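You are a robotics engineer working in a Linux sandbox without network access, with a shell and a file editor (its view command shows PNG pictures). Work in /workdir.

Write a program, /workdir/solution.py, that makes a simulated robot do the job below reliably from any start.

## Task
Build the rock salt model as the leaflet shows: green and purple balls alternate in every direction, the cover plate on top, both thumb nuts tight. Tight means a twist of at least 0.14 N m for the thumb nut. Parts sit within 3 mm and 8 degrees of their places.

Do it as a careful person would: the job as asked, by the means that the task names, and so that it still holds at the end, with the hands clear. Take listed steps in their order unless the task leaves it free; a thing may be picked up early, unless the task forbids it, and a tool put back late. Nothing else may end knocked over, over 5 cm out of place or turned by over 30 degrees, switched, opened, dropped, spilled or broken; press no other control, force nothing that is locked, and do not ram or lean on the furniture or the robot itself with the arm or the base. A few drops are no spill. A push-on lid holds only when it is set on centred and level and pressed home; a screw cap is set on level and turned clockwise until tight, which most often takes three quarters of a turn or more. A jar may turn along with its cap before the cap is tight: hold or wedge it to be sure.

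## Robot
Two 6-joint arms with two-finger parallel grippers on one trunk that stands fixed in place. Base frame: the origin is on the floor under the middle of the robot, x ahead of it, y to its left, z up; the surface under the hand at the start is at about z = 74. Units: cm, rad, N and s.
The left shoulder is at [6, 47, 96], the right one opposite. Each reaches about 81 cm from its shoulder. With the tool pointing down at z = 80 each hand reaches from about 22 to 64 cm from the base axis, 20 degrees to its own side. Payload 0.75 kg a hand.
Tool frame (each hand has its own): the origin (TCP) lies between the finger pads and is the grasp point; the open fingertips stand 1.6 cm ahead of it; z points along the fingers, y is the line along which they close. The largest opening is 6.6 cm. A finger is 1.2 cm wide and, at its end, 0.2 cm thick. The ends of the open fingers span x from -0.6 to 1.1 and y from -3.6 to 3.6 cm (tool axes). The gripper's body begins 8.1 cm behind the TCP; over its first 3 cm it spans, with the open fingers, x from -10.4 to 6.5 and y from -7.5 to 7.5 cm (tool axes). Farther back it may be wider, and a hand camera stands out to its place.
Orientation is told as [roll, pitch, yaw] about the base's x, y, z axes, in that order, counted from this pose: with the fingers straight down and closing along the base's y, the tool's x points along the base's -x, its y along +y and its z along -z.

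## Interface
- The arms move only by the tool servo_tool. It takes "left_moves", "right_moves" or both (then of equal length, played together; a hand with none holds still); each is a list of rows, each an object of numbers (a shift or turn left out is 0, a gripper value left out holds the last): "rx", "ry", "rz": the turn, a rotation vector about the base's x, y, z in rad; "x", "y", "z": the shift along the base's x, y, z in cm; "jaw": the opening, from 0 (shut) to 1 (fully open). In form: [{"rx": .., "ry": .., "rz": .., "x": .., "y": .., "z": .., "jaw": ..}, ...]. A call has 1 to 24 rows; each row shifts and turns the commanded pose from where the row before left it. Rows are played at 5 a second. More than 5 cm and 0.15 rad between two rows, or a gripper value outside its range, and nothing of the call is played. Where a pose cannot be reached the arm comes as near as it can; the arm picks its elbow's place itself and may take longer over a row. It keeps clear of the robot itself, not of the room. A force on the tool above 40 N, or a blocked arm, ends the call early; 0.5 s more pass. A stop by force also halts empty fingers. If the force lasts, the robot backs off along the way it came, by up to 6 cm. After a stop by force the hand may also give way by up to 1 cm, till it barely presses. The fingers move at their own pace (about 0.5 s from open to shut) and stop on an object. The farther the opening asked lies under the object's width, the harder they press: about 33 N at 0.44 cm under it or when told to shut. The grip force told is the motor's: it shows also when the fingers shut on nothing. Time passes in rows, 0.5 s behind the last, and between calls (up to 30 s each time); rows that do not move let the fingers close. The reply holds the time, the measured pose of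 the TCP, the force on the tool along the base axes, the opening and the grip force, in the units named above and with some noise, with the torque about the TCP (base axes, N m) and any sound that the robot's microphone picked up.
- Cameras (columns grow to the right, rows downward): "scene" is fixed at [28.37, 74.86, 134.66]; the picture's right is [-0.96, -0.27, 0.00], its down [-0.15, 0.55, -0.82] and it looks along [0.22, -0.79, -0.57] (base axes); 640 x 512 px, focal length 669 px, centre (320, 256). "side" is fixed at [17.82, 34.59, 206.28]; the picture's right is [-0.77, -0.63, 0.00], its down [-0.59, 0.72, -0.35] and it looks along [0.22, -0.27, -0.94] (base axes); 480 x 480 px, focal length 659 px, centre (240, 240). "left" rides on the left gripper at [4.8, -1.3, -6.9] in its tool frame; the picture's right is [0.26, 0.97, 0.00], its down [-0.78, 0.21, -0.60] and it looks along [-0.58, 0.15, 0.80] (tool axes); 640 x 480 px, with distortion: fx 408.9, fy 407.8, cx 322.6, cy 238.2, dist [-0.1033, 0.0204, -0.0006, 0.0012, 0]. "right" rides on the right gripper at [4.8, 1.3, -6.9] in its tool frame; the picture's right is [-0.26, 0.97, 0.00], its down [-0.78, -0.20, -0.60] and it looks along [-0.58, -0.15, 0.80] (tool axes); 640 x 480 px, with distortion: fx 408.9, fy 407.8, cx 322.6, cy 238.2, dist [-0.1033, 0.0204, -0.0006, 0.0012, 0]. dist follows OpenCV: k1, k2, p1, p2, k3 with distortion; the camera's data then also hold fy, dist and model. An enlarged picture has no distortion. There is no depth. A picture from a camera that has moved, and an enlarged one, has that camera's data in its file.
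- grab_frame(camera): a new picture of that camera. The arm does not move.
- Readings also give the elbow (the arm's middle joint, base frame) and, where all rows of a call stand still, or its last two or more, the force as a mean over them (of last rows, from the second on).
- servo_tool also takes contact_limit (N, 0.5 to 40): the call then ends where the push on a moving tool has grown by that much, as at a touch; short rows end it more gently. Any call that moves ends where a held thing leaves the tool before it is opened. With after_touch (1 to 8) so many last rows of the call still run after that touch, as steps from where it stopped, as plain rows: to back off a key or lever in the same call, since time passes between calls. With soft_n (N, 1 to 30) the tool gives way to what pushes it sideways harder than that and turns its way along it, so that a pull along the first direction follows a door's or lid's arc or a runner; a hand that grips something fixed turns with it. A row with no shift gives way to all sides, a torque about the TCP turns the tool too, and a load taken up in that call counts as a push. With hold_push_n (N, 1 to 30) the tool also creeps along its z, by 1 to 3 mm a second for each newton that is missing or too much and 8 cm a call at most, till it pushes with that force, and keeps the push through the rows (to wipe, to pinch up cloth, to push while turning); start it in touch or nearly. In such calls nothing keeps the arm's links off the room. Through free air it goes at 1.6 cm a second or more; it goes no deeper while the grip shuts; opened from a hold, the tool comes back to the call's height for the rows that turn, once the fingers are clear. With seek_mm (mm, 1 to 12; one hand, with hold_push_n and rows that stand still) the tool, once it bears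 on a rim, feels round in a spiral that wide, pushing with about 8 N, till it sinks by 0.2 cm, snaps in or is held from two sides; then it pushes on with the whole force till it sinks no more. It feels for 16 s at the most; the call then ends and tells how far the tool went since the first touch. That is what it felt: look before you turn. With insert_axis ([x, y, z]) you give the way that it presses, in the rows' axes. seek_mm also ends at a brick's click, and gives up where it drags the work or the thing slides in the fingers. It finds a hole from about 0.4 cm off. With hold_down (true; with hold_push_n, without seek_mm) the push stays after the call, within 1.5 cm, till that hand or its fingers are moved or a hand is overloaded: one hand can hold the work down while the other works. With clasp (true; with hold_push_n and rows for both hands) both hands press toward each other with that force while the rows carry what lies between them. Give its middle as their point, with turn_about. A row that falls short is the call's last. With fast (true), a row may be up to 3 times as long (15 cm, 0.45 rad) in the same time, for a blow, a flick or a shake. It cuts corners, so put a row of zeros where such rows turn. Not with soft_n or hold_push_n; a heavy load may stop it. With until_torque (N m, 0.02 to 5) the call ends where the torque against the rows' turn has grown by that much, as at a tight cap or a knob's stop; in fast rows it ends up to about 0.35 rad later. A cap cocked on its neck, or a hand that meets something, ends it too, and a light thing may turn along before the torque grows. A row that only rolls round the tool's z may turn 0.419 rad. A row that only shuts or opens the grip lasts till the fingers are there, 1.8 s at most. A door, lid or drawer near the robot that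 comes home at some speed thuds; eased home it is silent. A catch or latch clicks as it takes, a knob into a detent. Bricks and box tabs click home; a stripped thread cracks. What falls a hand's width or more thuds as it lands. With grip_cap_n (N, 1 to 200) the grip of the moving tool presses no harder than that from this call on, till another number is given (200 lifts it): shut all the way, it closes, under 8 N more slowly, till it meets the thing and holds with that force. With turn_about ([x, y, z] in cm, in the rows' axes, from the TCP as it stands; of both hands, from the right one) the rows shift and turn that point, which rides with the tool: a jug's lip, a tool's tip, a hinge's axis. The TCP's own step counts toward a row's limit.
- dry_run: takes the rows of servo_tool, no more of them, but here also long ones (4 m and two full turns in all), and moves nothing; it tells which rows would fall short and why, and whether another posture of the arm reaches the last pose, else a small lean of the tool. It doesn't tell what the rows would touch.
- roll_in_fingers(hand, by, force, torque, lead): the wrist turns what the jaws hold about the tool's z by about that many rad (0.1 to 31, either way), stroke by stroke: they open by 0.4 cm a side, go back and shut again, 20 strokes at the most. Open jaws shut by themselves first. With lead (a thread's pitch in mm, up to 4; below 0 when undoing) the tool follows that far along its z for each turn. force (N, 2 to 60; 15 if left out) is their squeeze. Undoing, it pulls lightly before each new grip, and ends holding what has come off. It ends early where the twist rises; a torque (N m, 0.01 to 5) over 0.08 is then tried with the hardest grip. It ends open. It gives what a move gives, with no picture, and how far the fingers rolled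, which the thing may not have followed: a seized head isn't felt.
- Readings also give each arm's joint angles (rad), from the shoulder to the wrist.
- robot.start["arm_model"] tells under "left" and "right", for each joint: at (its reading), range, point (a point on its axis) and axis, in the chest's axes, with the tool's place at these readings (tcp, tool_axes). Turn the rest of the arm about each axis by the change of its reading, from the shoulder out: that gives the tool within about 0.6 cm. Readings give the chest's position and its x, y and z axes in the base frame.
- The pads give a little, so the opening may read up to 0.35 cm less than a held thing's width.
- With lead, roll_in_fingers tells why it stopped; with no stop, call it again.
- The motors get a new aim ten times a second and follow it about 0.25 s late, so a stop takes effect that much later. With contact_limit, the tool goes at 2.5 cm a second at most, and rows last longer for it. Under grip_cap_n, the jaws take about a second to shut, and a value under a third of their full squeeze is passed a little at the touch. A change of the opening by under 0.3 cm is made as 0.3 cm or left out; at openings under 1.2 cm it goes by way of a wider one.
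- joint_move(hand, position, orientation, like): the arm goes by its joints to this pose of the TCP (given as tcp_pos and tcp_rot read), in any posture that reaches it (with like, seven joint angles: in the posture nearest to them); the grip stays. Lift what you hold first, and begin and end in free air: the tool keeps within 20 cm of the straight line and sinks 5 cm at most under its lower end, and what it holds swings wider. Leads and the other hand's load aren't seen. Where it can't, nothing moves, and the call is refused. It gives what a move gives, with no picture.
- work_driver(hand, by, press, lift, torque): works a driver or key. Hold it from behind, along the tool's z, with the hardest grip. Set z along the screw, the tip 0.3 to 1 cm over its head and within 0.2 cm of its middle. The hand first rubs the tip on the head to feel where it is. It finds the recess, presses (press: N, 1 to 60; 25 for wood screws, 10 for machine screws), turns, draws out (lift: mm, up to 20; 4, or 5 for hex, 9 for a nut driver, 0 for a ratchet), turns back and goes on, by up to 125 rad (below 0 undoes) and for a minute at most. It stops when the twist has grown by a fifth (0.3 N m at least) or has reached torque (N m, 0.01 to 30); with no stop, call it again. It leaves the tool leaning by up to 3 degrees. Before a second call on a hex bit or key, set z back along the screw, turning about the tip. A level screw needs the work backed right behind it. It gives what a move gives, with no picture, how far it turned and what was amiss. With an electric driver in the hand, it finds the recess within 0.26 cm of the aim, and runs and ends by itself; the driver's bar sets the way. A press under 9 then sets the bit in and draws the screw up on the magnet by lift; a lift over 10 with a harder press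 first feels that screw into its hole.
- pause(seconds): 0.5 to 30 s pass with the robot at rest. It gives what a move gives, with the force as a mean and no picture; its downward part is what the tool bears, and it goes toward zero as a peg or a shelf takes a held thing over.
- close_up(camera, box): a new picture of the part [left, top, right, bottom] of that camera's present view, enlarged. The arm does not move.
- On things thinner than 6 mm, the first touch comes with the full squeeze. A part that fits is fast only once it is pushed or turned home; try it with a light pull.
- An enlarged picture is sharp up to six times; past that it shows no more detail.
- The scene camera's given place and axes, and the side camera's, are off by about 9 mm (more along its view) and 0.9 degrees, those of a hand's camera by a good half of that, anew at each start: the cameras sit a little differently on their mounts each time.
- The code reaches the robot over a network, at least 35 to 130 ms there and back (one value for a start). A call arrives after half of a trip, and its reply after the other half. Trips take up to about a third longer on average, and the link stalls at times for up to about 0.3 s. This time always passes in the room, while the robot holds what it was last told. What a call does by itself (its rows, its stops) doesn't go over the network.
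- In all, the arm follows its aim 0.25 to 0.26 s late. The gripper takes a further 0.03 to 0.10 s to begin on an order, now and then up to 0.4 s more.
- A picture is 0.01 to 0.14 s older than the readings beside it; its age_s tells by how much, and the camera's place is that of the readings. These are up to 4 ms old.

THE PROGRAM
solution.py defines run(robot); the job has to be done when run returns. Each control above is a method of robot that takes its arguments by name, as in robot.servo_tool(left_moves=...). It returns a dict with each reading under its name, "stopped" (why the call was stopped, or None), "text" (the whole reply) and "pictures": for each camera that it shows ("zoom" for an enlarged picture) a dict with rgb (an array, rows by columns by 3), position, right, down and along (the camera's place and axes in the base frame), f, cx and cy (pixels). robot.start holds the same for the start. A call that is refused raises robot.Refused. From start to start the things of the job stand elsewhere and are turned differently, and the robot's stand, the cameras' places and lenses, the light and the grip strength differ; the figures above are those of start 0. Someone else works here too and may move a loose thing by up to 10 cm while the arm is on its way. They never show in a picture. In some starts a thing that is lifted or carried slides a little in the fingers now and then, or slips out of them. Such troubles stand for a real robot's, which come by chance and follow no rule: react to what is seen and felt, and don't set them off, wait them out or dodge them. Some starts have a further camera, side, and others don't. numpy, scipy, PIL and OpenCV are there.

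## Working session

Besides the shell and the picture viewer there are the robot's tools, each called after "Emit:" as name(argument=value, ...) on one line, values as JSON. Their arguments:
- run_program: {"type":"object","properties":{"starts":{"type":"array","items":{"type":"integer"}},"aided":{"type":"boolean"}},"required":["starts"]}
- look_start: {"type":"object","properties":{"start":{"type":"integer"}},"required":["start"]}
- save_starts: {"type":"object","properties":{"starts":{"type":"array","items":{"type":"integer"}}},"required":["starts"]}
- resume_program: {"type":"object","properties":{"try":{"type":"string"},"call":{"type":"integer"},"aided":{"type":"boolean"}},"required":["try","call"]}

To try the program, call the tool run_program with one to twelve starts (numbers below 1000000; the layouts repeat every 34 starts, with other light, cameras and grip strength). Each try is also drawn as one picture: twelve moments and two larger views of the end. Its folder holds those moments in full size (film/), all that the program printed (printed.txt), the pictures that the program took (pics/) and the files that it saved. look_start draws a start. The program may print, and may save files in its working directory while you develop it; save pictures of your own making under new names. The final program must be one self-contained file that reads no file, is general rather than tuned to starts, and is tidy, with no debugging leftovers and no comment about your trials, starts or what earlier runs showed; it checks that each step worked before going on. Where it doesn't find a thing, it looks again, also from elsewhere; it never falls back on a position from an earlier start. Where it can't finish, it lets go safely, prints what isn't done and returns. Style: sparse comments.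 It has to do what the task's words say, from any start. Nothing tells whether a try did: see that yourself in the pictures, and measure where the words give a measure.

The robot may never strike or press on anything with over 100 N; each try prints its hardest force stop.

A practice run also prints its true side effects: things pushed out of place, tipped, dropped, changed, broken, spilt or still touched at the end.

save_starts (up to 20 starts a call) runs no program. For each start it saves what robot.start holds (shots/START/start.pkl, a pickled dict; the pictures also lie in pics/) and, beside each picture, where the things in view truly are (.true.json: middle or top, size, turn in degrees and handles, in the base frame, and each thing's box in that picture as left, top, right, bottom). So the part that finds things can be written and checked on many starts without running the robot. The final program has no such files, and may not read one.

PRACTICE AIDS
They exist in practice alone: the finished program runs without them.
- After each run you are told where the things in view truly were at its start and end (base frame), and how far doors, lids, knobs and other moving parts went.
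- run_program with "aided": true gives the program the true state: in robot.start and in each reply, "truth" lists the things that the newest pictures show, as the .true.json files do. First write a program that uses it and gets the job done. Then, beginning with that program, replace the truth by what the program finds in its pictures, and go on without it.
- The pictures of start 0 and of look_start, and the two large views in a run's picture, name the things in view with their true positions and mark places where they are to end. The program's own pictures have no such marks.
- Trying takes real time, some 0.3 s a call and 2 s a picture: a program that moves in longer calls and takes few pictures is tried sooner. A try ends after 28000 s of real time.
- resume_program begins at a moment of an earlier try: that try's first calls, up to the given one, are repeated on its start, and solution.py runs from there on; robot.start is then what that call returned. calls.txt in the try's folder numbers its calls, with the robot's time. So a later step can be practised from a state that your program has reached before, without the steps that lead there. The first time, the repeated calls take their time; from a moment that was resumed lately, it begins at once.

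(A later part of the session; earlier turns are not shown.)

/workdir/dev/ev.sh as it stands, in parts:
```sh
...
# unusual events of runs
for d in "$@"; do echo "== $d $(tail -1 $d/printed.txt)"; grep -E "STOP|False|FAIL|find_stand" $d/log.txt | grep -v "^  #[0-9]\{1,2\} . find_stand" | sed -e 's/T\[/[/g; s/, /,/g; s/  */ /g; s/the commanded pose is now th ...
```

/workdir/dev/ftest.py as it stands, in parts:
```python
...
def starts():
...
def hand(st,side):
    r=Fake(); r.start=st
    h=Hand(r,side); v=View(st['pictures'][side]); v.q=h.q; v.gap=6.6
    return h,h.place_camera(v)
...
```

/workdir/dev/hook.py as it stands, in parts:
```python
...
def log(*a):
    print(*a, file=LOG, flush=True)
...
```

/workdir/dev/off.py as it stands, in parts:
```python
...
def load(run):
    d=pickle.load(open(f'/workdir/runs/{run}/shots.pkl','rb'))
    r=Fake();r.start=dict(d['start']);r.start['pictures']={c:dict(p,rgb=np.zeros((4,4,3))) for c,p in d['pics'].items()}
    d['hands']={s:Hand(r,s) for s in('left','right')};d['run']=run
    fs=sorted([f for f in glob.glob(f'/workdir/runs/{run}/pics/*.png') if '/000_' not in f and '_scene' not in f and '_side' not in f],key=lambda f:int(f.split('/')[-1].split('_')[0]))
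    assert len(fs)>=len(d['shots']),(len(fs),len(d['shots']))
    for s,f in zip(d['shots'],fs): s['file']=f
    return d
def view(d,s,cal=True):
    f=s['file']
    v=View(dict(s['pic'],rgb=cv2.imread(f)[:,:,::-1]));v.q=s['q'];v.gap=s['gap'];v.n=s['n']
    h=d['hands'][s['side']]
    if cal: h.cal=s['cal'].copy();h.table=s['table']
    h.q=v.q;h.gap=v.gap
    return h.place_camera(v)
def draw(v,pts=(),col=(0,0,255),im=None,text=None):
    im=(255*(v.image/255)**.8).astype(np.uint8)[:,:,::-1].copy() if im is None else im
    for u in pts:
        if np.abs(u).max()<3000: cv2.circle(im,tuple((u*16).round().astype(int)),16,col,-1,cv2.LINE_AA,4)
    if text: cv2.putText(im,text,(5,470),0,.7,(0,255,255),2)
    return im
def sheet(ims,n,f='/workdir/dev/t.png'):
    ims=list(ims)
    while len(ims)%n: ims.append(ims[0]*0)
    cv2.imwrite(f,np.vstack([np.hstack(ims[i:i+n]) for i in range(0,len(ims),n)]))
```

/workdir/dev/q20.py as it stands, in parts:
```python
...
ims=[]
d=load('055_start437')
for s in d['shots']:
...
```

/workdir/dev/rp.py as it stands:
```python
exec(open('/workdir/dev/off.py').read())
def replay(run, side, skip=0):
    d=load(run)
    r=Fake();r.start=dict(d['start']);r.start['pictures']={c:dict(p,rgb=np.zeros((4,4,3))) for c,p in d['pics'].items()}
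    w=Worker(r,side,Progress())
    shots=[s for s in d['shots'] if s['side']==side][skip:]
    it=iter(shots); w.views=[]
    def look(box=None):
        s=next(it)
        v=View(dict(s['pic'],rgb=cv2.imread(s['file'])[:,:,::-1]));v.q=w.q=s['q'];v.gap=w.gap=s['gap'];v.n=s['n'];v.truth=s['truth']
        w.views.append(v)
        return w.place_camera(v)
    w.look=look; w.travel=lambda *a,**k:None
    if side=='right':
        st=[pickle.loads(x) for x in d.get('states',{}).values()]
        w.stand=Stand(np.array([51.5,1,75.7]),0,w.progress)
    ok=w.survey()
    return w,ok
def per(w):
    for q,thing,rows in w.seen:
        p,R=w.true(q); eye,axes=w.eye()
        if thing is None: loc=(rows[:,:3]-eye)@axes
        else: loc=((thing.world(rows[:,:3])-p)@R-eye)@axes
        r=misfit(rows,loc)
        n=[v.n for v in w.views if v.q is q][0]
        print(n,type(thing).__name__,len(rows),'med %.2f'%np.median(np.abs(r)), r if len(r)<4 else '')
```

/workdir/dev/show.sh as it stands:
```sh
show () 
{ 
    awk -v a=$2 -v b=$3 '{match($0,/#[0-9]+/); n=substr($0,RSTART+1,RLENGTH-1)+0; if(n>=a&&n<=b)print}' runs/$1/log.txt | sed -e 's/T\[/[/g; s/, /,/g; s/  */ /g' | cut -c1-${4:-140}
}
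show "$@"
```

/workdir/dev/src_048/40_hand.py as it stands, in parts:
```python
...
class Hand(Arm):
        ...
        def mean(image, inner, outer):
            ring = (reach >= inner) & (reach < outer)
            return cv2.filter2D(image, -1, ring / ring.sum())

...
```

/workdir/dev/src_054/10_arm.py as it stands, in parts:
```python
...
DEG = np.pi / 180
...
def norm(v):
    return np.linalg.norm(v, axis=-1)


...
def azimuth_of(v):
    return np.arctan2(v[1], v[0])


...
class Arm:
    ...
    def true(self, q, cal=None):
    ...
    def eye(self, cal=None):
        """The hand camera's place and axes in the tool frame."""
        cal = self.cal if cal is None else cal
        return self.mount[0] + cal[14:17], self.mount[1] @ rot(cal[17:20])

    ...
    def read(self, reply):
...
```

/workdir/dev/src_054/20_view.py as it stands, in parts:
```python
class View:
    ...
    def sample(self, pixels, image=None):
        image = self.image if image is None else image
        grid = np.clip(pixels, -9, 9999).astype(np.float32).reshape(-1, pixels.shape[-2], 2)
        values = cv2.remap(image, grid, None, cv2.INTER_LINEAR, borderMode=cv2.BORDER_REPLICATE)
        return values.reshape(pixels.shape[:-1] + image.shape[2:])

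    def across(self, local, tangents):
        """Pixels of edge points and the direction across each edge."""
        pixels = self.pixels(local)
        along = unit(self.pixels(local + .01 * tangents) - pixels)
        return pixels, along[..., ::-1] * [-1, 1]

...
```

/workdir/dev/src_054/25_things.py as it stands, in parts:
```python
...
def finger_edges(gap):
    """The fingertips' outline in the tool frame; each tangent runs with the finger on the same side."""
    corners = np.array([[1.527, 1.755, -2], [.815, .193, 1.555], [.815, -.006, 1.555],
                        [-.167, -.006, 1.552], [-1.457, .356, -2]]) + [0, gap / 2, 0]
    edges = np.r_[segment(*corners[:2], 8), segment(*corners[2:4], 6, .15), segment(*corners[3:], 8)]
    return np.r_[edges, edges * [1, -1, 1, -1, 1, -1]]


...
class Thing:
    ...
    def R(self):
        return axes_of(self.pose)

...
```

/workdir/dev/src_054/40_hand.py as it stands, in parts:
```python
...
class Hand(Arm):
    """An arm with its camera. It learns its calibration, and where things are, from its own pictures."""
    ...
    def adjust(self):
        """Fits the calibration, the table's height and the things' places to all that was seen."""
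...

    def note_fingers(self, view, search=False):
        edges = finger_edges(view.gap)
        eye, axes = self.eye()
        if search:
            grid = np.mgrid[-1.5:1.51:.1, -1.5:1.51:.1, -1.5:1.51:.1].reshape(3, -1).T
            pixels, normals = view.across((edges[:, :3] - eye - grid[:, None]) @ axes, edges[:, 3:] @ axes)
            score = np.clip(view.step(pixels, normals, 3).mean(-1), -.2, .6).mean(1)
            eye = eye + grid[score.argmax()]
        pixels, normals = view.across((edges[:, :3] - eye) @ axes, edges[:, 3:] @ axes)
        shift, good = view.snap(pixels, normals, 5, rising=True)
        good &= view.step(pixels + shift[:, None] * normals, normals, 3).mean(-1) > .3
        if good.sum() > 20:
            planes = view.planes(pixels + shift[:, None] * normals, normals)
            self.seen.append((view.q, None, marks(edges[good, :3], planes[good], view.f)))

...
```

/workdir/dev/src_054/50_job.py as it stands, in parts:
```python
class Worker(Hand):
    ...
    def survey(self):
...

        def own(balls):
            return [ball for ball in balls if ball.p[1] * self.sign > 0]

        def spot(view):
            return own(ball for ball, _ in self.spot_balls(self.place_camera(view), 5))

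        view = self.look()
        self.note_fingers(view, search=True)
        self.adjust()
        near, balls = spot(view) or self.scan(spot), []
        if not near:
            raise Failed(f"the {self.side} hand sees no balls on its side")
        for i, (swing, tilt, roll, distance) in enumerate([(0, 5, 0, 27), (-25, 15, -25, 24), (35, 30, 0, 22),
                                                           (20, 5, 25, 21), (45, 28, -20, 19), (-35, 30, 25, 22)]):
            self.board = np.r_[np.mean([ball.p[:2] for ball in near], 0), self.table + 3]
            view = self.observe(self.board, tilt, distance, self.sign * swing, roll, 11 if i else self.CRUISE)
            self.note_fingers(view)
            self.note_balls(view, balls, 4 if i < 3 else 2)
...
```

Emit:
save_starts(starts=[900,901,902,903,904,905,906,907,908,909,910,911,912,913,914,915,916,917,918,919])

```text
shots/900: start.pkl, pics/000_scene.true.json, pics/000_right.true.json, pics/000_left.true.json, pics/000_side.true.json
shots/901: start.pkl, pics/000_scene.true.json, pics/000_right.true.json, pics/000_left.true.json, pics/000_side.true.json
shots/902: start.pkl, pics/000_scene.true.json, pics/000_right.true.json, pics/000_left.true.json, pics/000_side.true.json
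shots/903: start.pkl, pics/000_scene.true.json, pics/000_right.true.json, pics/000_left.true.json, pics/000_side.true.json
shots/904: start.pkl, pics/000_scene.true.json, pics/000_right.true.json, pics/000_left.true.json, pics/000_side.true.json
shots/905: start.pkl, pics/000_scene.true.json, pics/000_right.true.json, pics/000_left.true.json, pics/000_side.true.json
shots/906: start.pkl, pics/000_scene.true.json, pics/000_right.true.json, pics/000_left.true.json, pics/000_side.true.json
shots/907: start.pkl, pics/000_scene.true.json, pics/000_right.true.json, pics/000_left.true.json, pics/000_side.true.json
shots/908: start.pkl, pics/000_scene.true.json, pics/000_right.true.json, pics/000_left.true.json, pics/000_side.true.json
shots/909: start.pkl, pics/000_scene.true.json, pics/000_right.true.json, pics/000_left.true.json, pics/000_side.true.json
shots/910: start.pkl, pics/000_scene.true.json, pics/000_right.true.json, pics/000_left.true.json, pics/000_side.true.json
shots/911: start.pkl, pics/000_scene.true.json, pics/000_right.true.json, pics/000_left.true.json, pics/000_side.true.json
shots/912: start.pkl, pics/000_scene.true.json, pics/000_right.true.json, pics/000_left.true.json, pics/000_side.true.json
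shots/913: start.pkl, pics/000_scene.true.json, pics/000_right.true.json, pics/000_left.true.json, pics/000_side.true.json
shots/914: start.pkl, pics/000_scene.true.json, pics/000_right.true.json, pics/000_left.true.json, pics/000_side.true.json
shots/915: start.pkl, pics/000_scene.true.json, pics/000_right.true.json, pics/000_left.true.json, pics/000_side.true.json
shots/916: start.pkl, pics/000_scene.true.json, pics/000_right.true.json, pics/000_left.true.json, pics/000_side.true.json
shots/917: start.pkl, pics/000_scene.true.json, pics/000_right.true.json, pics/000_left.true.json, pics/000_side.true.json
shots/918: start.pkl, pics/000_scene.true.json, pics/000_right.true.json, pics/000_left.true.json, pics/000_side.true.json
shots/919: start.pkl, pics/000_scene.true.json, pics/000_right.true.json, pics/000_left.true.json, pics/000_side.true.json
```

Emit:
save_starts(starts=[920,921,922,923,924,925,926,927,928,929,930,931,932,933,934,935,936,937,938,939])

```text
shots/920: start.pkl, pics/000_scene.true.json, pics/000_right.true.json, pics/000_left.true.json, pics/000_side.true.json
shots/921: start.pkl, pics/000_scene.true.json, pics/000_right.true.json, pics/000_left.true.json, pics/000_side.true.json
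shots/922: start.pkl, pics/000_scene.true.json, pics/000_right.true.json, pics/000_left.true.json, pics/000_side.true.json
shots/923: start.pkl, pics/000_scene.true.json, pics/000_right.true.json, pics/000_left.true.json, pics/000_side.true.json
shots/924: start.pkl, pics/000_scene.true.json, pics/000_right.true.json, pics/000_left.true.json, pics/000_side.true.json
shots/925: start.pkl, pics/000_scene.true.json, pics/000_right.true.json, pics/000_left.true.json, pics/000_side.true.json
shots/926: start.pkl, pics/000_scene.true.json, pics/000_right.true.json, pics/000_left.true.json, pics/000_side.true.json
shots/927: start.pkl, pics/000_scene.true.json, pics/000_right.true.json, pics/000_left.true.json, pics/000_side.true.json
shots/928: start.pkl, pics/000_scene.true.json, pics/000_right.true.json, pics/000_left.true.json, pics/000_side.true.json
shots/929: start.pkl, pics/000_scene.true.json, pics/000_right.true.json, pics/000_left.true.json, pics/000_side.true.json
shots/930: start.pkl, pics/000_scene.true.json, pics/000_right.true.json, pics/000_left.true.json, pics/000_side.true.json
shots/931: start.pkl, pics/000_scene.true.json, pics/000_right.true.json, pics/000_left.true.json, pics/000_side.true.json
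shots/932: start.pkl, pics/000_scene.true.json, pics/000_right.true.json, pics/000_left.true.json, pics/000_side.true.json
shots/933: start.pkl, pics/000_scene.true.json, pics/000_right.true.json, pics/000_left.true.json, pics/000_side.true.json
shots/934: start.pkl, pics/000_scene.true.json, pics/000_right.true.json, pics/000_left.true.json, pics/000_side.true.json
shots/935: start.pkl, pics/000_scene.true.json, pics/000_right.true.json, pics/000_left.true.json, pics/000_side.true.json
shots/936: start.pkl, pics/000_scene.true.json, pics/000_right.true.json, pics/000_left.true.json, pics/000_side.true.json
shots/937: start.pkl, pics/000_scene.true.json, pics/000_right.true.json, pics/000_left.true.json, pics/000_side.true.json
shots/938: start.pkl, pics/000_scene.true.json, pics/000_right.true.json, pics/000_left.true.json, pics/000_side.true.json
shots/939: start.pkl, pics/000_scene.true.json, pics/000_right.true.json, pics/000_left.true.json, pics/000_side.true.json
```

```bash
cd /workdir; cat > dev/ftest2.py <<'EOF'
__name__='x'
exec(open('/workdir/dev/ftest.py').read())
grid = np.mgrid[-2:2.01:.1, -2:2.01:.1, -2:2.01:.1].reshape(3, -1).T
res={}
for n,get in starts().items():
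    st=get()
    for side in('left','right'):
        h,v=hand(st,side)
        edges=finger_edges(v.gap); eye,axes=h.eye()
        px,nm=v.across((edges[:, :3] - eye - grid[:, None]) @ axes, edges[:, 3:] @ axes)
        g=v.image.mean(-1); med=np.median(g); b=np.percentile(g,70)
        S={}
        for w in (3,5):
            o,i=v.sample(px+w*nm,g),v.sample(px-w*nm,g)
            if w==3: S['log']=np.clip(np.log((o+15)/(i+15)),-.2,.6).mean(1)
            S['lin%d'%w]=np.clip((o-i)/b,-.1,.5).mean(1)
            S['thr%d'%w]=(np.clip(o/b,.4,.65)-np.clip(i/b,.4,.65)).mean(1)
        ref=grid[S['lin3'].argmax()]
        d=np.abs(((px-px[S['lin3'].argmax()])*nm).sum(-1))
        far=np.sort(d,1)[:,-5]>11
        for k,s in S.items(): res.setdefault(k,[]).append((s[far].max()/s[~far].max(),n,side,ref))
for k,r in res.items():
    r.sort(key=lambda x:-x[0]); print(k,len(r),'%.2f'%np.median([x[0] for x in r]),[('%.2f'%x[0],x[1],x[2][0]) for x in r[:6]])
EOF
time python3 dev/ftest2.py
```

```text
Traceback (most recent call last):
  File "/workdir/dev/ftest2.py", line 14, in <module>
    o,i=v.sample(px+w*nm,g),v.sample(px-w*nm,g)
        ~~~~~~~~^^^^^^^^^^^
  File "<string>", line 294, in sample
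cv2.error: OpenCV(4.12.0) /io/opencv/modules/imgproc/src/imgwarp.cpp:1713: error: (-215:Assertion failed) dst.cols < SHRT_MAX && dst.rows < SHRT_MAX && src.cols < SHRT_MAX && src.rows < SHRT_MAX in function 'remap'


real	0m0.932s
user	0m0.733s
sys	0m0.377s
```

```bash
cd /workdir; sed -i 's/^res={}/grid=grid[norm(grid)<1.95];res={}/' dev/ftest2.py; time python3 dev/ftest2.py
```

```text
log 270 0.70 [('1.02', 933, 'l'), ('1.02', 437, 'r'), ('1.01', 31, 'l'), ('1.00', 403, 'l'), ('0.97', 928, 'r'), ('0.90', 400, 'r')]
lin3 270 0.70 [('1.00', 933, 'l'), ('0.99', 31, 'l'), ('0.97', 403, 'l'), ('0.97', 928, 'r'), ('0.95', 437, 'r'), ('0.93', 400, 'r')]
thr3 270 0.68 [('1.10', 31, 'l'), ('1.02', 933, 'l'), ('1.00', 928, 'r'), ('0.98', 403, 'l'), ('0.95', 437, 'r'), ('0.93', 927, 'r')]
lin5 270 0.73 [('1.24', 933, 'l'), ('0.85', 403, 'l'), ('0.85', 114, 'r'), ('0.84', 939, 'r'), ('0.84', 12, 'l'), ('0.83', 228, 'r')]
thr5 270 0.70 [('1.32', 933, 'l'), ('0.84', 403, 'l'), ('0.82', 437, 'r'), ('0.82', 425, 'l'), ('0.80', 12, 'l'), ('0.80', 101, 'r')]
real	0m52.891s
user	0m54.578s
sys	0m1.499s
```

```bash
cd /workdir; python3 - <<'EOF'
import re
f='src/40_hand.py'; s=open(f).read()
old=s[s.index("    def note_fingers(self, view, search=False):"):s.index("        pixels, normals = view.across((edges[:, :3] - eye) @ axes, edges[:, 3:] @ axes)\n        shift, good = view.snap")]
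new='''    def find_fingers(self, view):
        """Shifts the camera on its mount to where the dark fingers' outline shows best."""
        edges, (eye, axes) = finger_edges(view.gap), self.eye()
        shifts = np.mgrid[-2:2:.1, -2:2:.1, -2:2:.1].reshape(3, -1).T
        shifts = shifts[norm(shifts) < 1.95]
        pixels, normals = view.across((edges[:, :3] - eye - shifts[:, None]) @ axes, edges[:, 3:] @ axes)
        shade = view.image.mean(-1) / np.percentile(view.image, 70)
        contrast = view.sample(pixels + WID * normals, shade) - view.sample(pixels - WID * normals, shade)
        self.cal[14:17] += shifts[np.clip(contrast, -.1, .5).mean(1).argmax()]

    def note_fingers(self, view):
        edges, (eye, axes) = finger_edges(view.gap), self.eye()
'''
s=s.replace(old,new); open(f,'w').write(s)
f='src/50_job.py'; s=open(f).read()
s=s.replace("""        self.note_fingers(view, search=True)
        self.adjust()
""","""        self.find_fingers(view)
        self.note_fingers(view)
        self.adjust()
"""); open(f,'w').write(s)
EOF
cat > dev/ftest3.py <<'EOF'
__name__='x'
exec(open('/workdir/dev/ftest.py').read())
WID=float(sys.argv[1])
out=[]
for n,get in starts().items():
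    st=get()
    for side in('left','right'):
        h,v=hand(st,side)
        h.find_fingers(v); h.note_fingers(v)
        if not h.seen: print(n,side,'NONE'); continue
        r=h.adjust(); k=len(h.seen[0][2])
        h.note_fingers(v); h.adjust(); h.note_fingers(v); r2=h.adjust(); k2=len(h.seen[-1][2])
        out.append((r2,r,k,k2,n,side,h.cal[14:17],h.cal[17:]/DEG))
out.sort(key=lambda o:-o[0]); print(len(out),'WID',WID)
for o in out[:4]: print('%.2f %.2f %d %d'%o[:4],*o[4:])
out.sort(key=lambda o:o[3])
for o in out[:3]: print('%.2f %.2f %d %d'%o[:4],*o[4:])
print(np.percentile([o[0] for o in out],[50,90]),np.percentile([o[3] for o in out],[0,5,50]),np.percentile([o[2] for o in out],[0,5,50]))
EOF
(python3 dev/ftest3.py 5 > /tmp/a5 &  python3 dev/ftest3.py 4 > /tmp/a4; wait); cat /tmp/a4 /tmp/a5
```

```text
270 WID 4.0
0.21 0.17 43 43 21 right [-0.27 -0.27  0.57] [-0.46 -0.1   0.09]
0.21 0.23 39 39 937 left [-1.36  0.65  1.18] [-0.53 -0.23 -0.11]
0.20 0.22 43 43 902 right [-0.03 -0.16 -0.56] [ 0.27 -0.51 -0.06]
0.20 0.23 42 42 317 right [-0.38 -0.43 -0.38] [ 0.19 -0.35  0.37]
0.15 0.14 38 38 31 left [-1.18  0.72  1.47] [-0.03  0.03  0.21]
0.10 0.16 39 38 906 right [-0.12 -0.67  1.  ] [ 0.2  -0.24 -0.32]
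0.21 0.23 39 39 937 left [-1.36  0.65  1.18] [-0.53 -0.23 -0.11]
[0.1  0.15] [38. 40. 43.] [37. 40. 43.]
270 WID 5.0
0.21 0.17 43 43 21 right [-0.27 -0.27  0.57] [-0.46 -0.1   0.09]
0.21 0.23 39 39 937 left [-1.36  0.65  1.18] [-0.53 -0.23 -0.11]
0.20 0.22 44 43 902 right [-0.03 -0.16 -0.56] [ 0.31 -0.49 -0.07]
0.20 0.24 43 42 921 left [-0.28 -0.33 -0.64] [0.38 0.27 0.17]
0.15 0.14 38 38 31 left [-1.18  0.72  1.47] [-0.03  0.03  0.21]
0.10 0.11 39 38 906 right [-0.11 -0.68  1.  ] [ 0.17 -0.19 -0.31]
0.21 0.23 39 39 937 left [-1.36  0.65  1.18] [-0.53 -0.23 -0.11]
[0.1  0.16] [38. 40. 43.] [38. 41. 43.]
```

```bash
cd /workdir; python3 - <<'EOF'
f='src/40_hand.py'; s=open(f).read()
s=s.replace("""        shifts = np.mgrid[-2:2:.1, -2:2:.1, -2:2:.1].reshape(3, -1).T
        shifts = shifts[norm(shifts) < 1.95]
""","""        shifts = np.mgrid[-1.2:1.21:.1, -1.2:1.21:.1, -3:3.01:.15].reshape(3, -1).T @ axes.T
""").replace("WID * normals","5 * normals"); open(f,'w').write(s)
EOF
cat >> dev/ftest3.py <<'EOF'
cam=np.array([o[6]@hand(get(),o[5])[0].mount[1] for o in out]); print(cam.std(0),np.abs(cam).max(0))
EOF
python3 dev/ftest3.py 5; cat > dev/q21.py <<'EOF'
exec(open('/workdir/dev/rp.py').read())
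_a=Hand.adjust
def adj(s):
    r=_a(s); s.last=r; return r
Hand.adjust=adj
w,ok=replay('055_start437','right');print(ok,w.last,w.cal[:9]/DEG,w.cal[9:12],w.cal[12:14]/DEG,w.cal[14:17],w.cal[17:]/DEG)
EOF
python3 dev/q21.py
```

```text
270 WID 5.0
0.21 0.19 41 43 21 right [-0.28 -0.27  0.57] [-0.4  -0.11  0.07]
0.19 0.20 42 42 205 right [-0.82 -0.2   0.49] [-0.01 -0.59 -0.4 ]
0.19 0.22 41 40 1 right [-0.34 -0.16  0.33] [ 0.16 -0.4  -0.15]
0.19 0.23 43 43 933 left [-0.56 -0.25  0.01] [0.08 0.06 0.72]
0.14 0.16 38 38 31 left [-1.17  0.72  1.47] [-0.04  0.05  0.21]
0.10 0.13 38 38 906 right [-0.11 -0.68  1.  ] [ 0.17 -0.17 -0.31]
0.19 0.19 38 39 937 left [-1.36  0.64  1.18] [-0.54 -0.21 -0.11]
[0.1  0.16] [38. 40. 43.] [37.   40.45 43.  ]
[0.32 0.35 0.61] [1.19 1.11 1.97]
True 0.27873455434670885 [ 0.02  0.02 -0.13  2.38 -0.45  0.97 -0.35  0.05 -0.11] [-0.   -0.   -0.01] [-0.14  0.02] [ 0.35  0.02 -0.7 ] [ 0.39 -0.33  1.04]
```

```bash
cd /workdir; sed -i 's/np.mgrid\[-1.2:1.21:.1, -1.2:1.21:.1, -3:3.01:.15\]/np.mgrid[-1.4:1.41:.1, -1.4:1.41:.1, -2.7:2.71:.15]/' src/40_hand.py; f(){ grep -E "DROP|STOP|roll_over|set_down|pick False|spot_bore|spot_nut|DONE|thread False" runs/$1/log.txt | sed -e 's/T\[/[/g; s/, /,/g; s/  */ /g; s/array//g; s/the commanded pose is now the measured one//' | cut -c1-150; }; for r in 424 425; do echo == $r; f 053_start$r | tail -22; done
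```

```text
== 424
#93 DROP ('right','purple') []
 #100 r spot_bore True [ 45.85 -23.83 76.27] lean 0 to 0 [45.9,-25.1,76.3] y-65 t0
#137 DROP ('left','green') [('c',[48.9,27.5,77.2],25)]
 #144 l spot_bore True [49.19 27.21 77.23] lean 22 to -31 [48.9,27.5,77.2] y-102 t25
 #172 r spot_bore True [ 43.28 -18.44 77.17] lean 0 to 0 [43.5,-19.7,77.2] y-66 t0
 #201 l spot_bore True [46.08 15.37 76.33] lean 0 to 0 [45.9,15.7,76.3] y-95 t0
 #229 r spot_bore True [ 40.56 -13.17 76.27] lean 0 to 0 [40.9,-14.4,76.3] y-65 t0
 #257 l spot_bore True [53.38 26.84 77.23] lean 0 to 0 [53.1,27.2,77.2] y-95 t0
 #285 r spot_bore True [ 51.4 -21.23 77.17] lean 0 to 0 [51.5,-22.6,77.2] y-65 t0
 #312 l spot_bore True [52.24 14.87 76.33] lean 0 to 0 [52.0,15.2,76.3] y-95 t0
 #340 r spot_bore True [ 48.66 -15.98 76.27] lean 0 to 0 [48.9,-17.4,76.3] y-67 t0
 #368 l spot_bore True [52.66 20.91 77.23] lean 0 to 0 [52.4,21.3,77.2] y-96 t0
 #396 r spot_bore True [ 46.03 -10.58 77.17] lean 0 to 0 [46.4,-11.9,77.2] y-66 t0
 #486 r spot_nut (([60.04,-7.18,75.74]),0,-143) [60.6,-8.8,75.5] y92 t0
 #491 r spot_nut (([ 60.82,-20. , 75.72]),0,-169) [61.1,-21.6,75.5] y92 t0
DROP [ 41.15 -20.35 93.73] [([58.2,-11.5,75.9],-160.0,58),([61.1,-21.6,75.5],92.0,0)]
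DROP [ 40.82 -20.47 93.28] [([58.2,-11.5,75.9],-160.0,58),([-122.0,94.6,1.0],151.0,90)]
 #527 r spot_nut (([57.55,-9.9 ,76. ]),58,175) [58.2,-11.5,75.9] y-160 t58
#527 r roll_over nut
#536 r set_down (([28.32,-7.11,76.09]),'(-139,24)')
 #574 r spot_nut (([28.11,-8.07,74.86]),0,-2) [28.6,-9.0,74.7] y-142 t0
DONE [([53.2,2.7,87.9],174.0,0),([-122.0,94.6,1.0],151.0,90)]
== 425
#644 r roll_over nut
 #647 r pick False (-35,45) gap 3.58
 #669 r spot_nut (([26.14,-5.11,75. ]),90,136) [26.4,-5.3,75.1] y46 t90
#669 r roll_over nut
 #684 r pick False (-45,24) gap 3.58
 #705 r spot_nut (([26.37,-4.81,74.34]),180,-90) [26.4,-5.3,75.1] y46 t90
#705 r roll_over nut
 #707 r pick False (104,45) gap 3.58
 #730 r spot_nut (([26.16,-5.12,74.99]),90,136) [26.4,-5.3,75.1] y46 t90
#730 r roll_over nut
#739 r set_down (([28.65,-7.62,75.83]),'(-140,24)')
 #777 r spot_nut None [28.4,-7.8,75.1] y38 t90
 #780 r spot_nut None [28.4,-7.8,75.1] y38 t90
 #783 r spot_nut None [28.4,-7.8,75.1] y38 t90
 #805 l spot_nut (([27.37,-7.8 ,75.64]),0,109) [28.4,-7.8,75.1] y38 t90
 #807 l pick False (-100,29) gap 3.59
 #820 l spot_nut (([27.48,-8.05,75.01]),88,123) [28.4,-7.8,75.1] y38 t90
#820 l roll_over nut
#828 l set_down (([29.94, 9.13,75.93]),'(-139,24)')
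 #887 r spot_nut (([30. , 9.55,74.78]),0,102) [30.1,9.5,74.7] y53 t0
DONE [([53.2,2.7,87.9],0.0,0),([-71.0,-80.6,1.1],32.0,90)]
 #1009 l spot_nut None [53.2,2.7,87.9] y0 t0
```

```bash
cd /workdir; f(){ grep -E "DROP|STOP|roll_over|set_down|pick |locate False|spot_bore|spot_nut|DONE|thread False" runs/$1/log.txt | sed -e 's/T\[/[/g; s/, /,/g; s/  */ /g; s/array//g; s/the commanded pose is now the measured one//' | cut -c1-130; }; echo == 423; f 053_start423 | grep -A28 DROP | tail -34; echo == 420;  f 053_start420 | tail -32
```

```text
== 423
 #206 r spot_bore False [ 50.72 -22.76 76.33] lean 45 to 28 [51.1,-22.9,76.4] y14 t82
 #209 r spot_bore False [ 50.69 -22.66 76.33] lean 45 to 28 [51.1,-22.9,76.4] y14 t82
 #213 r spot_bore True [ 52.57 -24.03 76.33] lean 0 to 0 [53.1,-24.2,76.3] y-129 t0
 #220 r pick False (-70,32) gap 3.87
--
#316 DROP ('left','green') [('s',[51.0,-22.9,76.4],82),('c',[40.3,28.4,77.2],25)]
 #323 l spot_bore True [41.23 29.98 77.35] lean 20 to 44 [40.3,28.4,77.2] y-95 t25
 #331 l pick True (40,23) gap 3.90
 #352 r spot_bore True [ 49.01 -28.78 77.23] lean 0 to 0 [49.4,-28.9,77.2] y-128 t0
 #361 r pick True (-100,25) gap 3.81
 #395 l spot_bore True [44.55 17.17 76.45] lean 0 to 0 [43.2,15.5,76.3] y-96 t0
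 #404 l pick True (0,29) gap 2.27
 #423 r spot_bore False [ 50.53 -22.71 76.33] lean 45 to 28 [50.9,-22.9,76.4] y11 t82
 #426 r spot_bore False [ 50.51 -22.58 76.33] lean 45 to 28 [50.9,-22.9,76.4] y11 t82
 #430 r spot_bore True [ 50.56 -22.84 76.33] lean 85 to 94 [50.9,-22.9,76.4] y11 t82
#430 r roll_over ball
 #443 r locate False [ 52.58 -24.1 76.33] [52.9,-24.2,76.3] y-138 t0
 #444 r pick False (-61,45) gap 3.87
 #450 r spot_bore False [ 50.55 -22.72 76.33] lean 45 to 28 [50.9,-22.9,76.4] y11 t82
 #453 r spot_bore False [ 50.5 -22.64 76.33] lean 45 to 28 [50.9,-22.9,76.4] y11 t82
 #457 r spot_bore True [ 52.28 -24.02 76.33] lean 0 to 0 [52.9,-24.2,76.3] y-138 t0
 #473 r pick True (0,25) gap 2.27
 #492 l spot_bore True [45.54 29.27 77.35] lean 0 to 0 [44.6,27.6,77.2] y-96 t0
 #501 l pick True (0,23) gap 3.90
 #520 r spot_bore True [ 46.64 -20.1 77.23] lean 0 to 0 [47.1,-20.3,77.2] y-120 t0
 #528 r pick True (0,31) gap 3.90
 #559 l locate False [57.48 -4.48 74.9 ] [53.2,-0.6,77.8] y-139 t0
 #561 l locate False [57.48 -4.48 74.9 ] [53.2,-0.6,77.8] y-139 t0
 #564 l locate False [57.48 -4.48 74.9 ] [53.2,-0.6,77.8] y-139 t0
 #566 l locate False [57.48 -4.48 74.9 ] [53.2,-0.6,77.8] y-139 t0
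#566 l roll_over ball
 #568 l locate False [57.48 -4.48 74.9 ] [53.2,-0.6,77.8] y-139 t0
 #568 l pick False (-44,45) gap 3.87
 #609 r spot_bore False [ 49.24 -22.96 76.33] lean 45 to 28 [49.6,-23.1,76.4] y34 t82
== 420
 #1203 l spot_nut (([24.42,-3.58,74.66]),180,-90) [24.0,-3.6,74.7] y130 t180
#1203 l roll_over nut
 #1206 l locate False [24.42 -3.59 74.16] [24.0,-3.6,74.7] y130 t180
 #1206 l pick False (20,45) gap 3.58
 #1231 l spot_nut (([24.43,-3.53,74.67]),180,-90) [24.0,-3.6,74.7] y130 t180
#1231 l roll_over nut
 #1234 l locate False [24.43 -3.53 74.17] [24.0,-3.6,74.7] y130 t180
 #1234 l pick False (20,45) gap 3.58
 #1257 l spot_nut (([24.44,-3.54,74.7 ]),180,-90) [24.0,-3.6,74.7] y130 t180
#1257 l roll_over nut
 #1260 l locate False [24.44 -3.54 74.2 ] [24.0,-3.6,74.7] y130 t180
 #1260 l pick False (20,45) gap 3.58
 #1281 l spot_nut (([24.43,-3.54,74.66]),180,-90) [24.0,-3.6,74.7] y130 t180
#1281 l roll_over nut
 #1284 l locate False [24.43 -3.55 74.16] [24.0,-3.6,74.7] y130 t180
 #1284 l pick False (20,45) gap 3.58
 #1309 l spot_nut (([24.45,-3.53,74.69]),180,-90) [24.0,-3.6,74.7] y130 t180
#1309 l roll_over nut
 #1312 l locate False [24.45 -3.54 74.19] [24.0,-3.6,74.7] y130 t180
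 #1312 l pick False (20,45) gap 3.58
 #1335 l spot_nut (([24.43,-3.52,74.69]),180,-90) [24.0,-3.6,74.7] y130 t180
#1335 l roll_over nut
 #1338 l locate False [24.43 -3.52 74.19] [24.0,-3.6,74.7] y130 t180
 #1338 l pick False (20,45) gap 3.58
 #1359 l spot_nut (([24.43,-3.51,74.72]),180,-90) [24.0,-3.6,74.7] y130 t180
#1359 l roll_over nut
 #1362 l locate False [24.43 -3.52 74.22] [24.0,-3.6,74.7] y130 t180
 #1362 l pick False (20,45) gap 3.58
 #1387 l spot_nut (([24.43,-3.53,74.68]),180,-90) [24.0,-3.6,74.7] y130 t180
#1387 l roll_over nut
 #1390 l locate False [24.43 -3.53 74.18] [24.0,-3.6,74.7] y130 t180
 #1390 l pick False (20,45) gap 3.58
```

```bash
cd /workdir; f(){ grep -E "DROP|STOP|roll_over|set_down|pick |locate|spot_bore|spot_nut|DONE|thread False" runs/$1/log.txt | sed -e 's/T\[/[/g; s/, /,/g; s/  */ /g; s/array//g; s/the commanded pose is now the measured one//' | cut -c1-120; }; echo == 423; f 053_start423 | awk '{match($0,/#[0-9]+/); n=substr($0,RSTART+1,RLENGTH-1)+0; if(n>600)print}' | head -50; echo; echo == 420;  f 053_start420 | awk '{match($0,/#[0-9]+/); n=substr($0,RSTART+1,RLENGTH-1)+0; if(n>480||/DROP/)print}' | head -50
```

```text
== 423
 #608 r locate True [ 49.24 -22.96 76.33] [49.6,-23.1,76.4] y34 t82
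 #609 r spot_bore False [ 49.24 -22.96 76.33] lean 45 to 28 [49.6,-23.1,76.4] y34 t82
 #611 r locate True [ 49.22 -22.84 76.33] [49.6,-23.1,76.4] y34 t82
 #612 r spot_bore False [ 49.22 -22.84 76.33] lean 45 to 28 [49.6,-23.1,76.4] y34 t82
 #615 r locate True [ 49.28 -23.08 76.33] [49.6,-23.1,76.4] y34 t82
 #616 r spot_bore True [ 49.28 -23.08 76.33] lean 81 to -49 [49.6,-23.1,76.4] y34 t82
#616 r roll_over ball
 #618 r locate True [ 49.34 -23.1 76.33] [49.6,-23.1,76.4] y34 t82
 #622 r locate True [ 49.68 -23.69 76.33] [49.6,-23.1,76.4] y34 t82
 #627 r locate True [ 49.69 -23.65 76.33] [49.6,-23.1,76.4] y34 t82
 #629 r pick True (-51,45) gap 2.05
#629 r set_down (([29.06,-8.36,76.03]),'(149,24)')
 #642 r locate True [24.3 -7.63 75.13] [24.8,-7.7,75.1] y49 t0
 #643 r spot_bore True [24.3 -7.63 75.13] lean 0 to 0 [24.8,-7.7,75.1] y49 t0
 #645 r locate False [24.3 -7.63 75.13] [24.8,-7.7,75.1] y49 t0
 #645 r pick False (0,34) gap 3.84
 #649 r locate True [24.28 -7.63 75.13] [24.8,-7.7,75.1] y49 t0
 #650 r spot_bore True [24.28 -7.63 75.13] lean 0 to 0 [24.8,-7.7,75.1] y49 t0
 #652 r locate False [24.28 -7.63 75.13] [24.8,-7.7,75.1] y49 t0
 #652 r pick False (0,34) gap 3.84
 #656 r locate True [24.29 -7.66 75.13] [24.8,-7.7,75.1] y49 t0
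 #657 r spot_bore True [24.29 -7.66 75.13] lean 0 to 0 [24.8,-7.7,75.1] y49 t0
 #659 r locate False [24.29 -7.66 75.13] [24.8,-7.7,75.1] y49 t0
 #659 r pick False (0,34) gap 3.84
 #663 r locate True [24.28 -7.65 75.13] [24.8,-7.7,75.1] y49 t0
 #664 r spot_bore True [24.28 -7.65 75.13] lean 0 to 0 [24.8,-7.7,75.1] y49 t0
 #666 r locate False [24.28 -7.65 75.13] [24.8,-7.7,75.1] y49 t0
 #666 r pick False (0,34) gap 3.84
 #670 r locate True [24.3 -7.65 75.13] [24.8,-7.7,75.1] y49 t0
 #671 r spot_bore True [24.3 -7.65 75.13] lean 0 to 0 [24.8,-7.7,75.1] y49 t0
 #673 r locate False [24.3 -7.65 75.13] [24.8,-7.7,75.1] y49 t0
 #673 r pick False (0,34) gap 3.84
 #677 r locate True [24.3 -7.65 75.13] [24.8,-7.7,75.1] y49 t0
 #678 r spot_bore True [24.3 -7.65 75.13] lean 0 to 0 [24.8,-7.7,75.1] y49 t0
 #680 r locate False [24.3 -7.65 75.13] [24.8,-7.7,75.1] y49 t0
 #680 r pick False (0,34) gap 3.84
 #684 r locate True [24.32 -7.64 75.13] [24.8,-7.7,75.1] y49 t0
 #685 r spot_bore True [24.32 -7.64 75.13] lean 0 to 0 [24.8,-7.7,75.1] y49 t0
 #687 r locate False [24.32 -7.64 75.13] [24.8,-7.7,75.1] y49 t0
 #687 r pick False (0,34) gap 3.84
 #691 r locate True [24.3 -7.63 75.13] [24.8,-7.7,75.1] y49 t0
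 #692 r spot_bore True [24.3 -7.63 75.13] lean 8 to -134 [24.8,-7.7,75.1] y49 t0
 #694 r locate False [24.3 -7.63 75.13] [24.8,-7.7,75.1] y49 t0
 #694 r pick False (0,37) gap 3.84
 #698 r locate True [ 50.13 -15.29 76.33] [50.6,-15.5,76.3] y-127 t0
 #699 r spot_bore True [ 50.13 -15.29 76.33] lean 0 to 0 [50.6,-15.5,76.3] y-127 t0
 #701 r locate True [ 50.17 -15.27 76.33] [50.6,-15.5,76.3] y-127 t0
 #707 r locate True [ 50.31 -15.28 76.33] [50.6,-15.5,76.3] y-127 t0
 #712 r locate True [ 50.3 -15.25 76.33] [50.6,-15.5,76.3] y-127 t0
 #714 r pick True (0,34) gap 2.27

== 420
#69 DROP ('left','purple') [('s',[35.9,11.5,75.2],82)]
#139 DROP ('right','purple') [('s',[37.6,-6.0,75.1],0),('s',[35.9,11.5,75.2],82)]
 #501 l locate True [38.08 -6.23 75.1 ] [37.6,-6.0,75.1] y-158 t0
 #502 l spot_bore True [38.08 -6.23 75.1 ] lean 15 to 129 [37.6,-6.0,75.1] y-158 t0
 #504 l locate True [38.04 -6.11 75.1 ] [37.6,-6.0,75.1] y-158 t0
 #508 l locate True [38.4 -6.1 75.1] [37.6,-6.0,75.1] y-158 t0
 #510 l pick True (-9,45) gap 2.25
 #534 l locate True [ 46.5 -13.03 77.2 ] [46.1,-13.0,77.2] y-92 t0
 #535 l spot_bore True [ 46.5 -13.03 77.2 ] lean 0 to 0 [46.1,-13.0,77.2] y-92 t0
 #537 l locate True [ 46.63 -13.21 77.2 ] [46.1,-13.0,77.2] y-92 t0
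 #542 l locate True [ 46.85 -13.3 77.2 ] [46.1,-13.0,77.2] y-92 t0
 #548 l locate True [ 46.96 -13.38 77.2 ] [46.1,-13.0,77.2] y-92 t0
 #550 l pick True (-40,45) gap 3.90
 #612 l locate True [58.04 22.37 77.2 ] [57.6,22.4,77.2] y-98 t0
 #613 l spot_bore True [58.04 22.37 77.2 ] lean 0 to 0 [57.6,22.4,77.2] y-98 t0
 #615 l locate True [58.06 22.34 77.2 ] [57.6,22.4,77.2] y-98 t0
 #620 l locate True [58.28 22.37 77.2 ] [57.6,22.4,77.2] y-98 t0
 #626 l locate True [58.14 22.38 77.2 ] [57.6,22.4,77.2] y-98 t0
 #628 l pick True (0,31) gap 3.87
 #657 r locate True [ 58.3 -15.21 76.34] [57.9,-16.1,76.0] y-109 t0
 #662 r locate True [ 58.34 -15.18 76.34] [57.9,-16.1,76.0] y-109 t0
 #664 r pick True (-18,45) gap 5.51
 #779 r thread False
#779 r set_down (([ 57.69,-15.06, 77.09]),'(-19,45)')
 #794 r locate True [ 58.07 -15.2 76.32] [57.7,-16.1,76.0] y-109 t0
 #799 r locate True [ 58.1 -15.18 76.33] [57.7,-16.1,76.0] y-109 t0
 #801 r pick True (-18,46) gap 5.51
 #821 r spot_nut (([60.3 ,-9.14,75.65]),0,121) [60.0,-10.1,75.5] y71 t0
 #826 r spot_nut (([ 56.26,-21.33, 75.66]),0,24) [55.8,-22.2,75.5] y71 t0
 #828 r locate True [60.29 -9.07 76.16] [60.0,-10.1,75.5] y71 t0
 #832 r locate True [60.28 -9.03 76.19] [60.0,-10.1,75.5] y71 t0
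 #834 r pick True (50,42) gap 1.96
DROP [ 38.52 -21.63 93.9 ] [([62.2,-10.6,75.5],163.0,0),([55.8,-22.2,75.5],71.0,0)]
 #843 r locate True [ 56.34 -21.34 76.11] [55.8,-22.2,75.5] y71 t0
 #847 r locate True [ 56.37 -21.29 76.12] [55.8,-22.2,75.5] y71 t0
 #849 r pick True (-9,42) gap 1.99
DROP [ 38.77 -21.75 92.99] [([62.2,-10.6,75.5],163.0,0),([27.4,-11.7,75.1],-57.0,90)]
 #860 r spot_nut (([62.53,-9.61,75.64]),0,39) [62.2,-10.6,75.5] y163 t0
 #862 r locate True [62.61 -9.65 76.15] [62.2,-10.6,75.5] y163 t0
 #868 r locate True [62.61 -9.62 76.18] [62.2,-10.6,75.5] y163 t0
 #870 r pick True (20,42) gap 1.99
 #923 r spot_nut (([ 27.5 ,-11.24, 75.19]),90,-147) [27.4,-11.7,75.1] y-57 t90
#923 r roll_over nut
 #925 r locate True [ 26.88 -11.36 75.2 ] [27.4,-11.7,75.1] y-57 t90
 #936 r locate True [ 26.97 -11.34 75.19] [27.4,-11.7,75.1] y-57 t90
 #937 r pick False (28,45) gap 3.59
 #969 r spot_nut (([ 27.53,-11.1 , 75.01]),90,-147) [27.4,-11.7,75.1] y-57 t90
#969 r roll_over nut
 #972 r locate True [ 26.96 -11.43 75.04] [27.4,-11.7,75.1] y-57 t90
 #983 r locate True [ 27.02 -11.44 74.94] [27.4,-11.7,75.1] y-57 t90
```

```bash
cd /workdir; cat > dev/q22.py <<'EOF'
exec(open('/workdir/dev/off.py').read())
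for run,ns in (('053_start423',(645,694)),('053_start420',(925,936,972,983,1206)),('053_start425',(647,671,683,707))):
    d=load(run)
    for s in d['shots']:
        if s['n'] in ns:
            h=d['hands'][s['side']]; h.cal=s['cal']; p,R=h.true(s['q'])
            print(run,s['n'],s['side'],'p',p,'az %d tilt %d'%(azimuth_of(R[:,2])/DEG,np.arccos(-R[2,2])/DEG),'wrist',p-20*R[:,2],'q',s['q'])
print(d['start']['arm_model']['right']['range'])
EOF
python3 dev/q22.py; sed -n 644,646p runs/053_start423/calls.txt | cut -c1-400; bash dev/show.sh 053_start420 664 780 150 | head -40
```

```text
053_start423 645 right p [22.22 -7.62 81.23] az -2 tilt 35 wrist [10.58 -7.19 97.49] q [ 1.46  0.5   1.88 -0.85  0.88  1.97]
053_start423 694 right p [21.98 -7.71 81.78] az -1 tilt 39 wrist [ 9.19 -7.39 97.15] q [ 1.49  0.5   1.9  -0.93  0.92  2.05]
053_start420 925 right p [ 25.29 -12.72  82.17] az 27 tilt 45 wrist [ 12.73 -19.24  96.3 ] q [ 1.33  0.29  2.37 -1.77  0.6   2.38]
053_start420 936 right p [ 25.43 -12.44  82.1 ] az 27 tilt 45 wrist [ 12.82 -19.03  96.15] q [ 1.33  0.3   2.36 -1.78  0.6   2.39]
053_start420 972 right p [26.1  -9.72 80.36] az -57 tilt 24 wrist [21.54 -2.68 98.51] q [ 1.23  0.64  1.57 -0.4   1.26 -0.85]
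053_start420 983 right p [ 27.24 -10.71  78.86] az -51 tilt 24 wrist [22.09 -4.16 97.04] q [ 1.21  0.64  1.64 -0.44  1.17 -0.83]
053_start420 1206 left p [22.18 -3.99 82.69] az 23 tilt 47 wrist [ 8.71 -9.75 96.3 ] q [ 1.52  1.02  0.91 -0.75  1.6   1.96]
053_start425 647 right p [24.53 -3.76 82.66] az -37 tilt 46 wrist [12.99  5.14 96.37] q [ 1.44  0.85  1.24 -0.68  1.54  2.26]
053_start425 683 right p [25.88 -4.79 78.86] az -46 tilt 24 wrist [20.13  1.23 97.05] q [ 1.29  0.77  1.39 -0.39  1.23 -0.86]
053_start425 707 right p [26.81 -8.07 79.73] az 105 tilt 44 wrist [ 30.48 -21.64  93.96] q [ 0.8   0.49  2.1   1.47  0.64 -2.26]
[[-3.05433, 3.05433], [-1.81514, 1.22173], [0.0, 0.0], [0.03491, 3.10669], [-3.05433, 3.05433], [-1.8326, 2.19911], [-3.05433, 3.05433]]
644 955.0 s servo_tool
645 955.0 s grab_frame
646 959.6 s servo_tool
 #664 r pick True (-18,45) gap 5.51
 #667 r sight_load True grip [ 0.11 -0. 1.02] lean [-0.35 3.99] q 1.00 gap 5.51 at [ 0.07 -3.98 15.56] [51.9,-3.0,90.8] y4 t4
 #671 r sight_load True grip [ 0.11 -0. 1.02] lean [0.17 0.23] q 1.00 gap 5.51 at [-0. -0.07 13.28] [51.6,0.9,88.5] y4 t0
 #673 r sight_load True grip [ 0.11 -0. 1.01] lean [ 0.39 -0.16] q 1.00 gap 5.51 at [ 0.12 0.14 12.99] [51.8,1.1,88.2] y4 t0
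 #684 r sight_load True grip [ 0.11 -0. 1.01] lean [0.01 0.3 ] q 0.99 gap 5.51 at [-0.16 -0.07 13.14] [51.5,0.9,88.3] y4 t1
 #694 r sight_load True grip [ 0.1 -0. 1.02] lean [ 0.29 -0.19] q 1.00 gap 5.51 at [ 0.07 0.02 13.72] [51.7,1.0,88.9] y4 t0
 #696 r sight_load True grip [ 0.1 -0. 1.01] lean [ 0.02 -0.58] q 0.99 gap 5.51 at [ 0.13 0.19 13. ] [51.8,1.2,88.2] y4 t0
 #702 r sight_load True grip [ 0.1 -0. 1.01] lean [0.03 0.04] q 1.00 gap 5.51 at [-0.12 -0.17 13.33] [51.5,0.8,88.5] y4 t0
 #706 r sight_load True grip [ 0.09 -0. 1.01] lean [0.06 0.02] q 0.99 gap 5.51 at [-0.03 -0.24 13.47] [51.6,0.7,88.7] y4 t0
 #708 r sight_load True grip [ 0.07 -0. 0.99] lean [-1.99 -0.22] q 0.99 gap 5.51 at [ 0.04 0.02 12.92] [51.7,1.0,88.1] y4 t2
 #717 r sight_load True grip [ 0.07 -0. 1. ] lean [0. 0.16] q 0.99 gap 5.51 at [-0.1 -0.02 13.28] [51.5,0.9,88.5] y4 t1
 #723 r sight_load True grip [0.06 0. 1. ] lean [-0.05 -0.07] q 0.99 gap 5.51 at [-0.01 0.04 13.53] [51.6,1.0,88.7] y4 t0
 #725 r sight_load True grip [0.06 0. 1. ] lean [ 1.22 -0.03] q 0.98 gap 5.51 at [-0.02 0.3 13. ] [51.6,1.3,88.2] y4 t1
 #736 r sight_load True grip [0.06 0. 1. ] lean [-0.28 0.13] q 0.98 gap 5.51 at [-0.05 -0.39 13.31] [51.6,0.6,88.5] y4 t1
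 #746 r sight_load True grip [0.06 0. 1.01] lean [ 0.02 -0.3 ] q 0.96 gap 5.51 at [-0.02 -0.38 13.64] [51.7,0.6,88.8] y4 t0
 #752 r sight_load True grip [0.06 0. 1.01] lean [-0.16 -0.01] q 0.98 gap 5.51 at [-0.08 -0.35 13.48] [51.6,0.6,88.7] y4 t1
 #762 r sight_load True grip [0.06 0. 1. ] lean [-0.18 0.35] q 0.94 gap 5.51 at [-0.31 -0.35 13.39] [51.4,0.6,88.6] y4 t1
 #766 r sight_load True grip [0.06 0. 1.01] lean [-0.05 0.02] q 0.98 gap 5.51 at [ 0. -0.32 13.43] [51.7,0.6,88.6] y4 t0
 #768 r sight_load True grip [0.06 0. 1.01] lean [ 1.26 -0.11] q 0.96 gap 5.51 at [ 0. -0.01 13. ] [51.6,0.9,88.2] y4 t1
 #772 r sight_load True grip [0.06 0. 1.02] lean [0.02 0.04] q 0.98 gap 5.51 at [-0.13 0.14 13.32] [51.5,1.1,88.5] y4 t0
 #779 r sight_load True grip [0.05 0. 1.02] lean [-0.03 0.22] q 0.98 gap 5.51 at [-0.13 0.13 13.32] [51.5,1.1,88.5] y4 t1
 #779 r thread False
#779 r set_down (array([ 57.69,-15.06, 77.09]),'(-19,45)')
```

```bash
cd /workdir; cat > dev/q22.py <<'EOF'
exec(open('/workdir/dev/off.py').read())
ims=[]
for run,ns in (('053_start423',(645,694)),('053_start420',(936,983,1206)),('053_start425',(647,683,707,777))):
    d=load(run)
    for s in d['shots']:
        if s['n'] in ns:
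            v=view(d,s); ims.append(cv2.resize(draw(v,text=run[-3:]+' %d'%s['n']),(420,315)))
sheet(ims,3)
EOF
python3 dev/q22.py; for d in runs/048_* runs/051_*; do awk '/CHECK r add_plate/{f=1} /CHECK . add_nut/{f=0} f&&/sight_load/{n++} END{printf "%d ", n}' $d/log.txt; done
```

```text
3 3 3 6 5 10 3 3 36 3 7 4 5 3 4 4 4 4 10 0 3 5 3 3 
```

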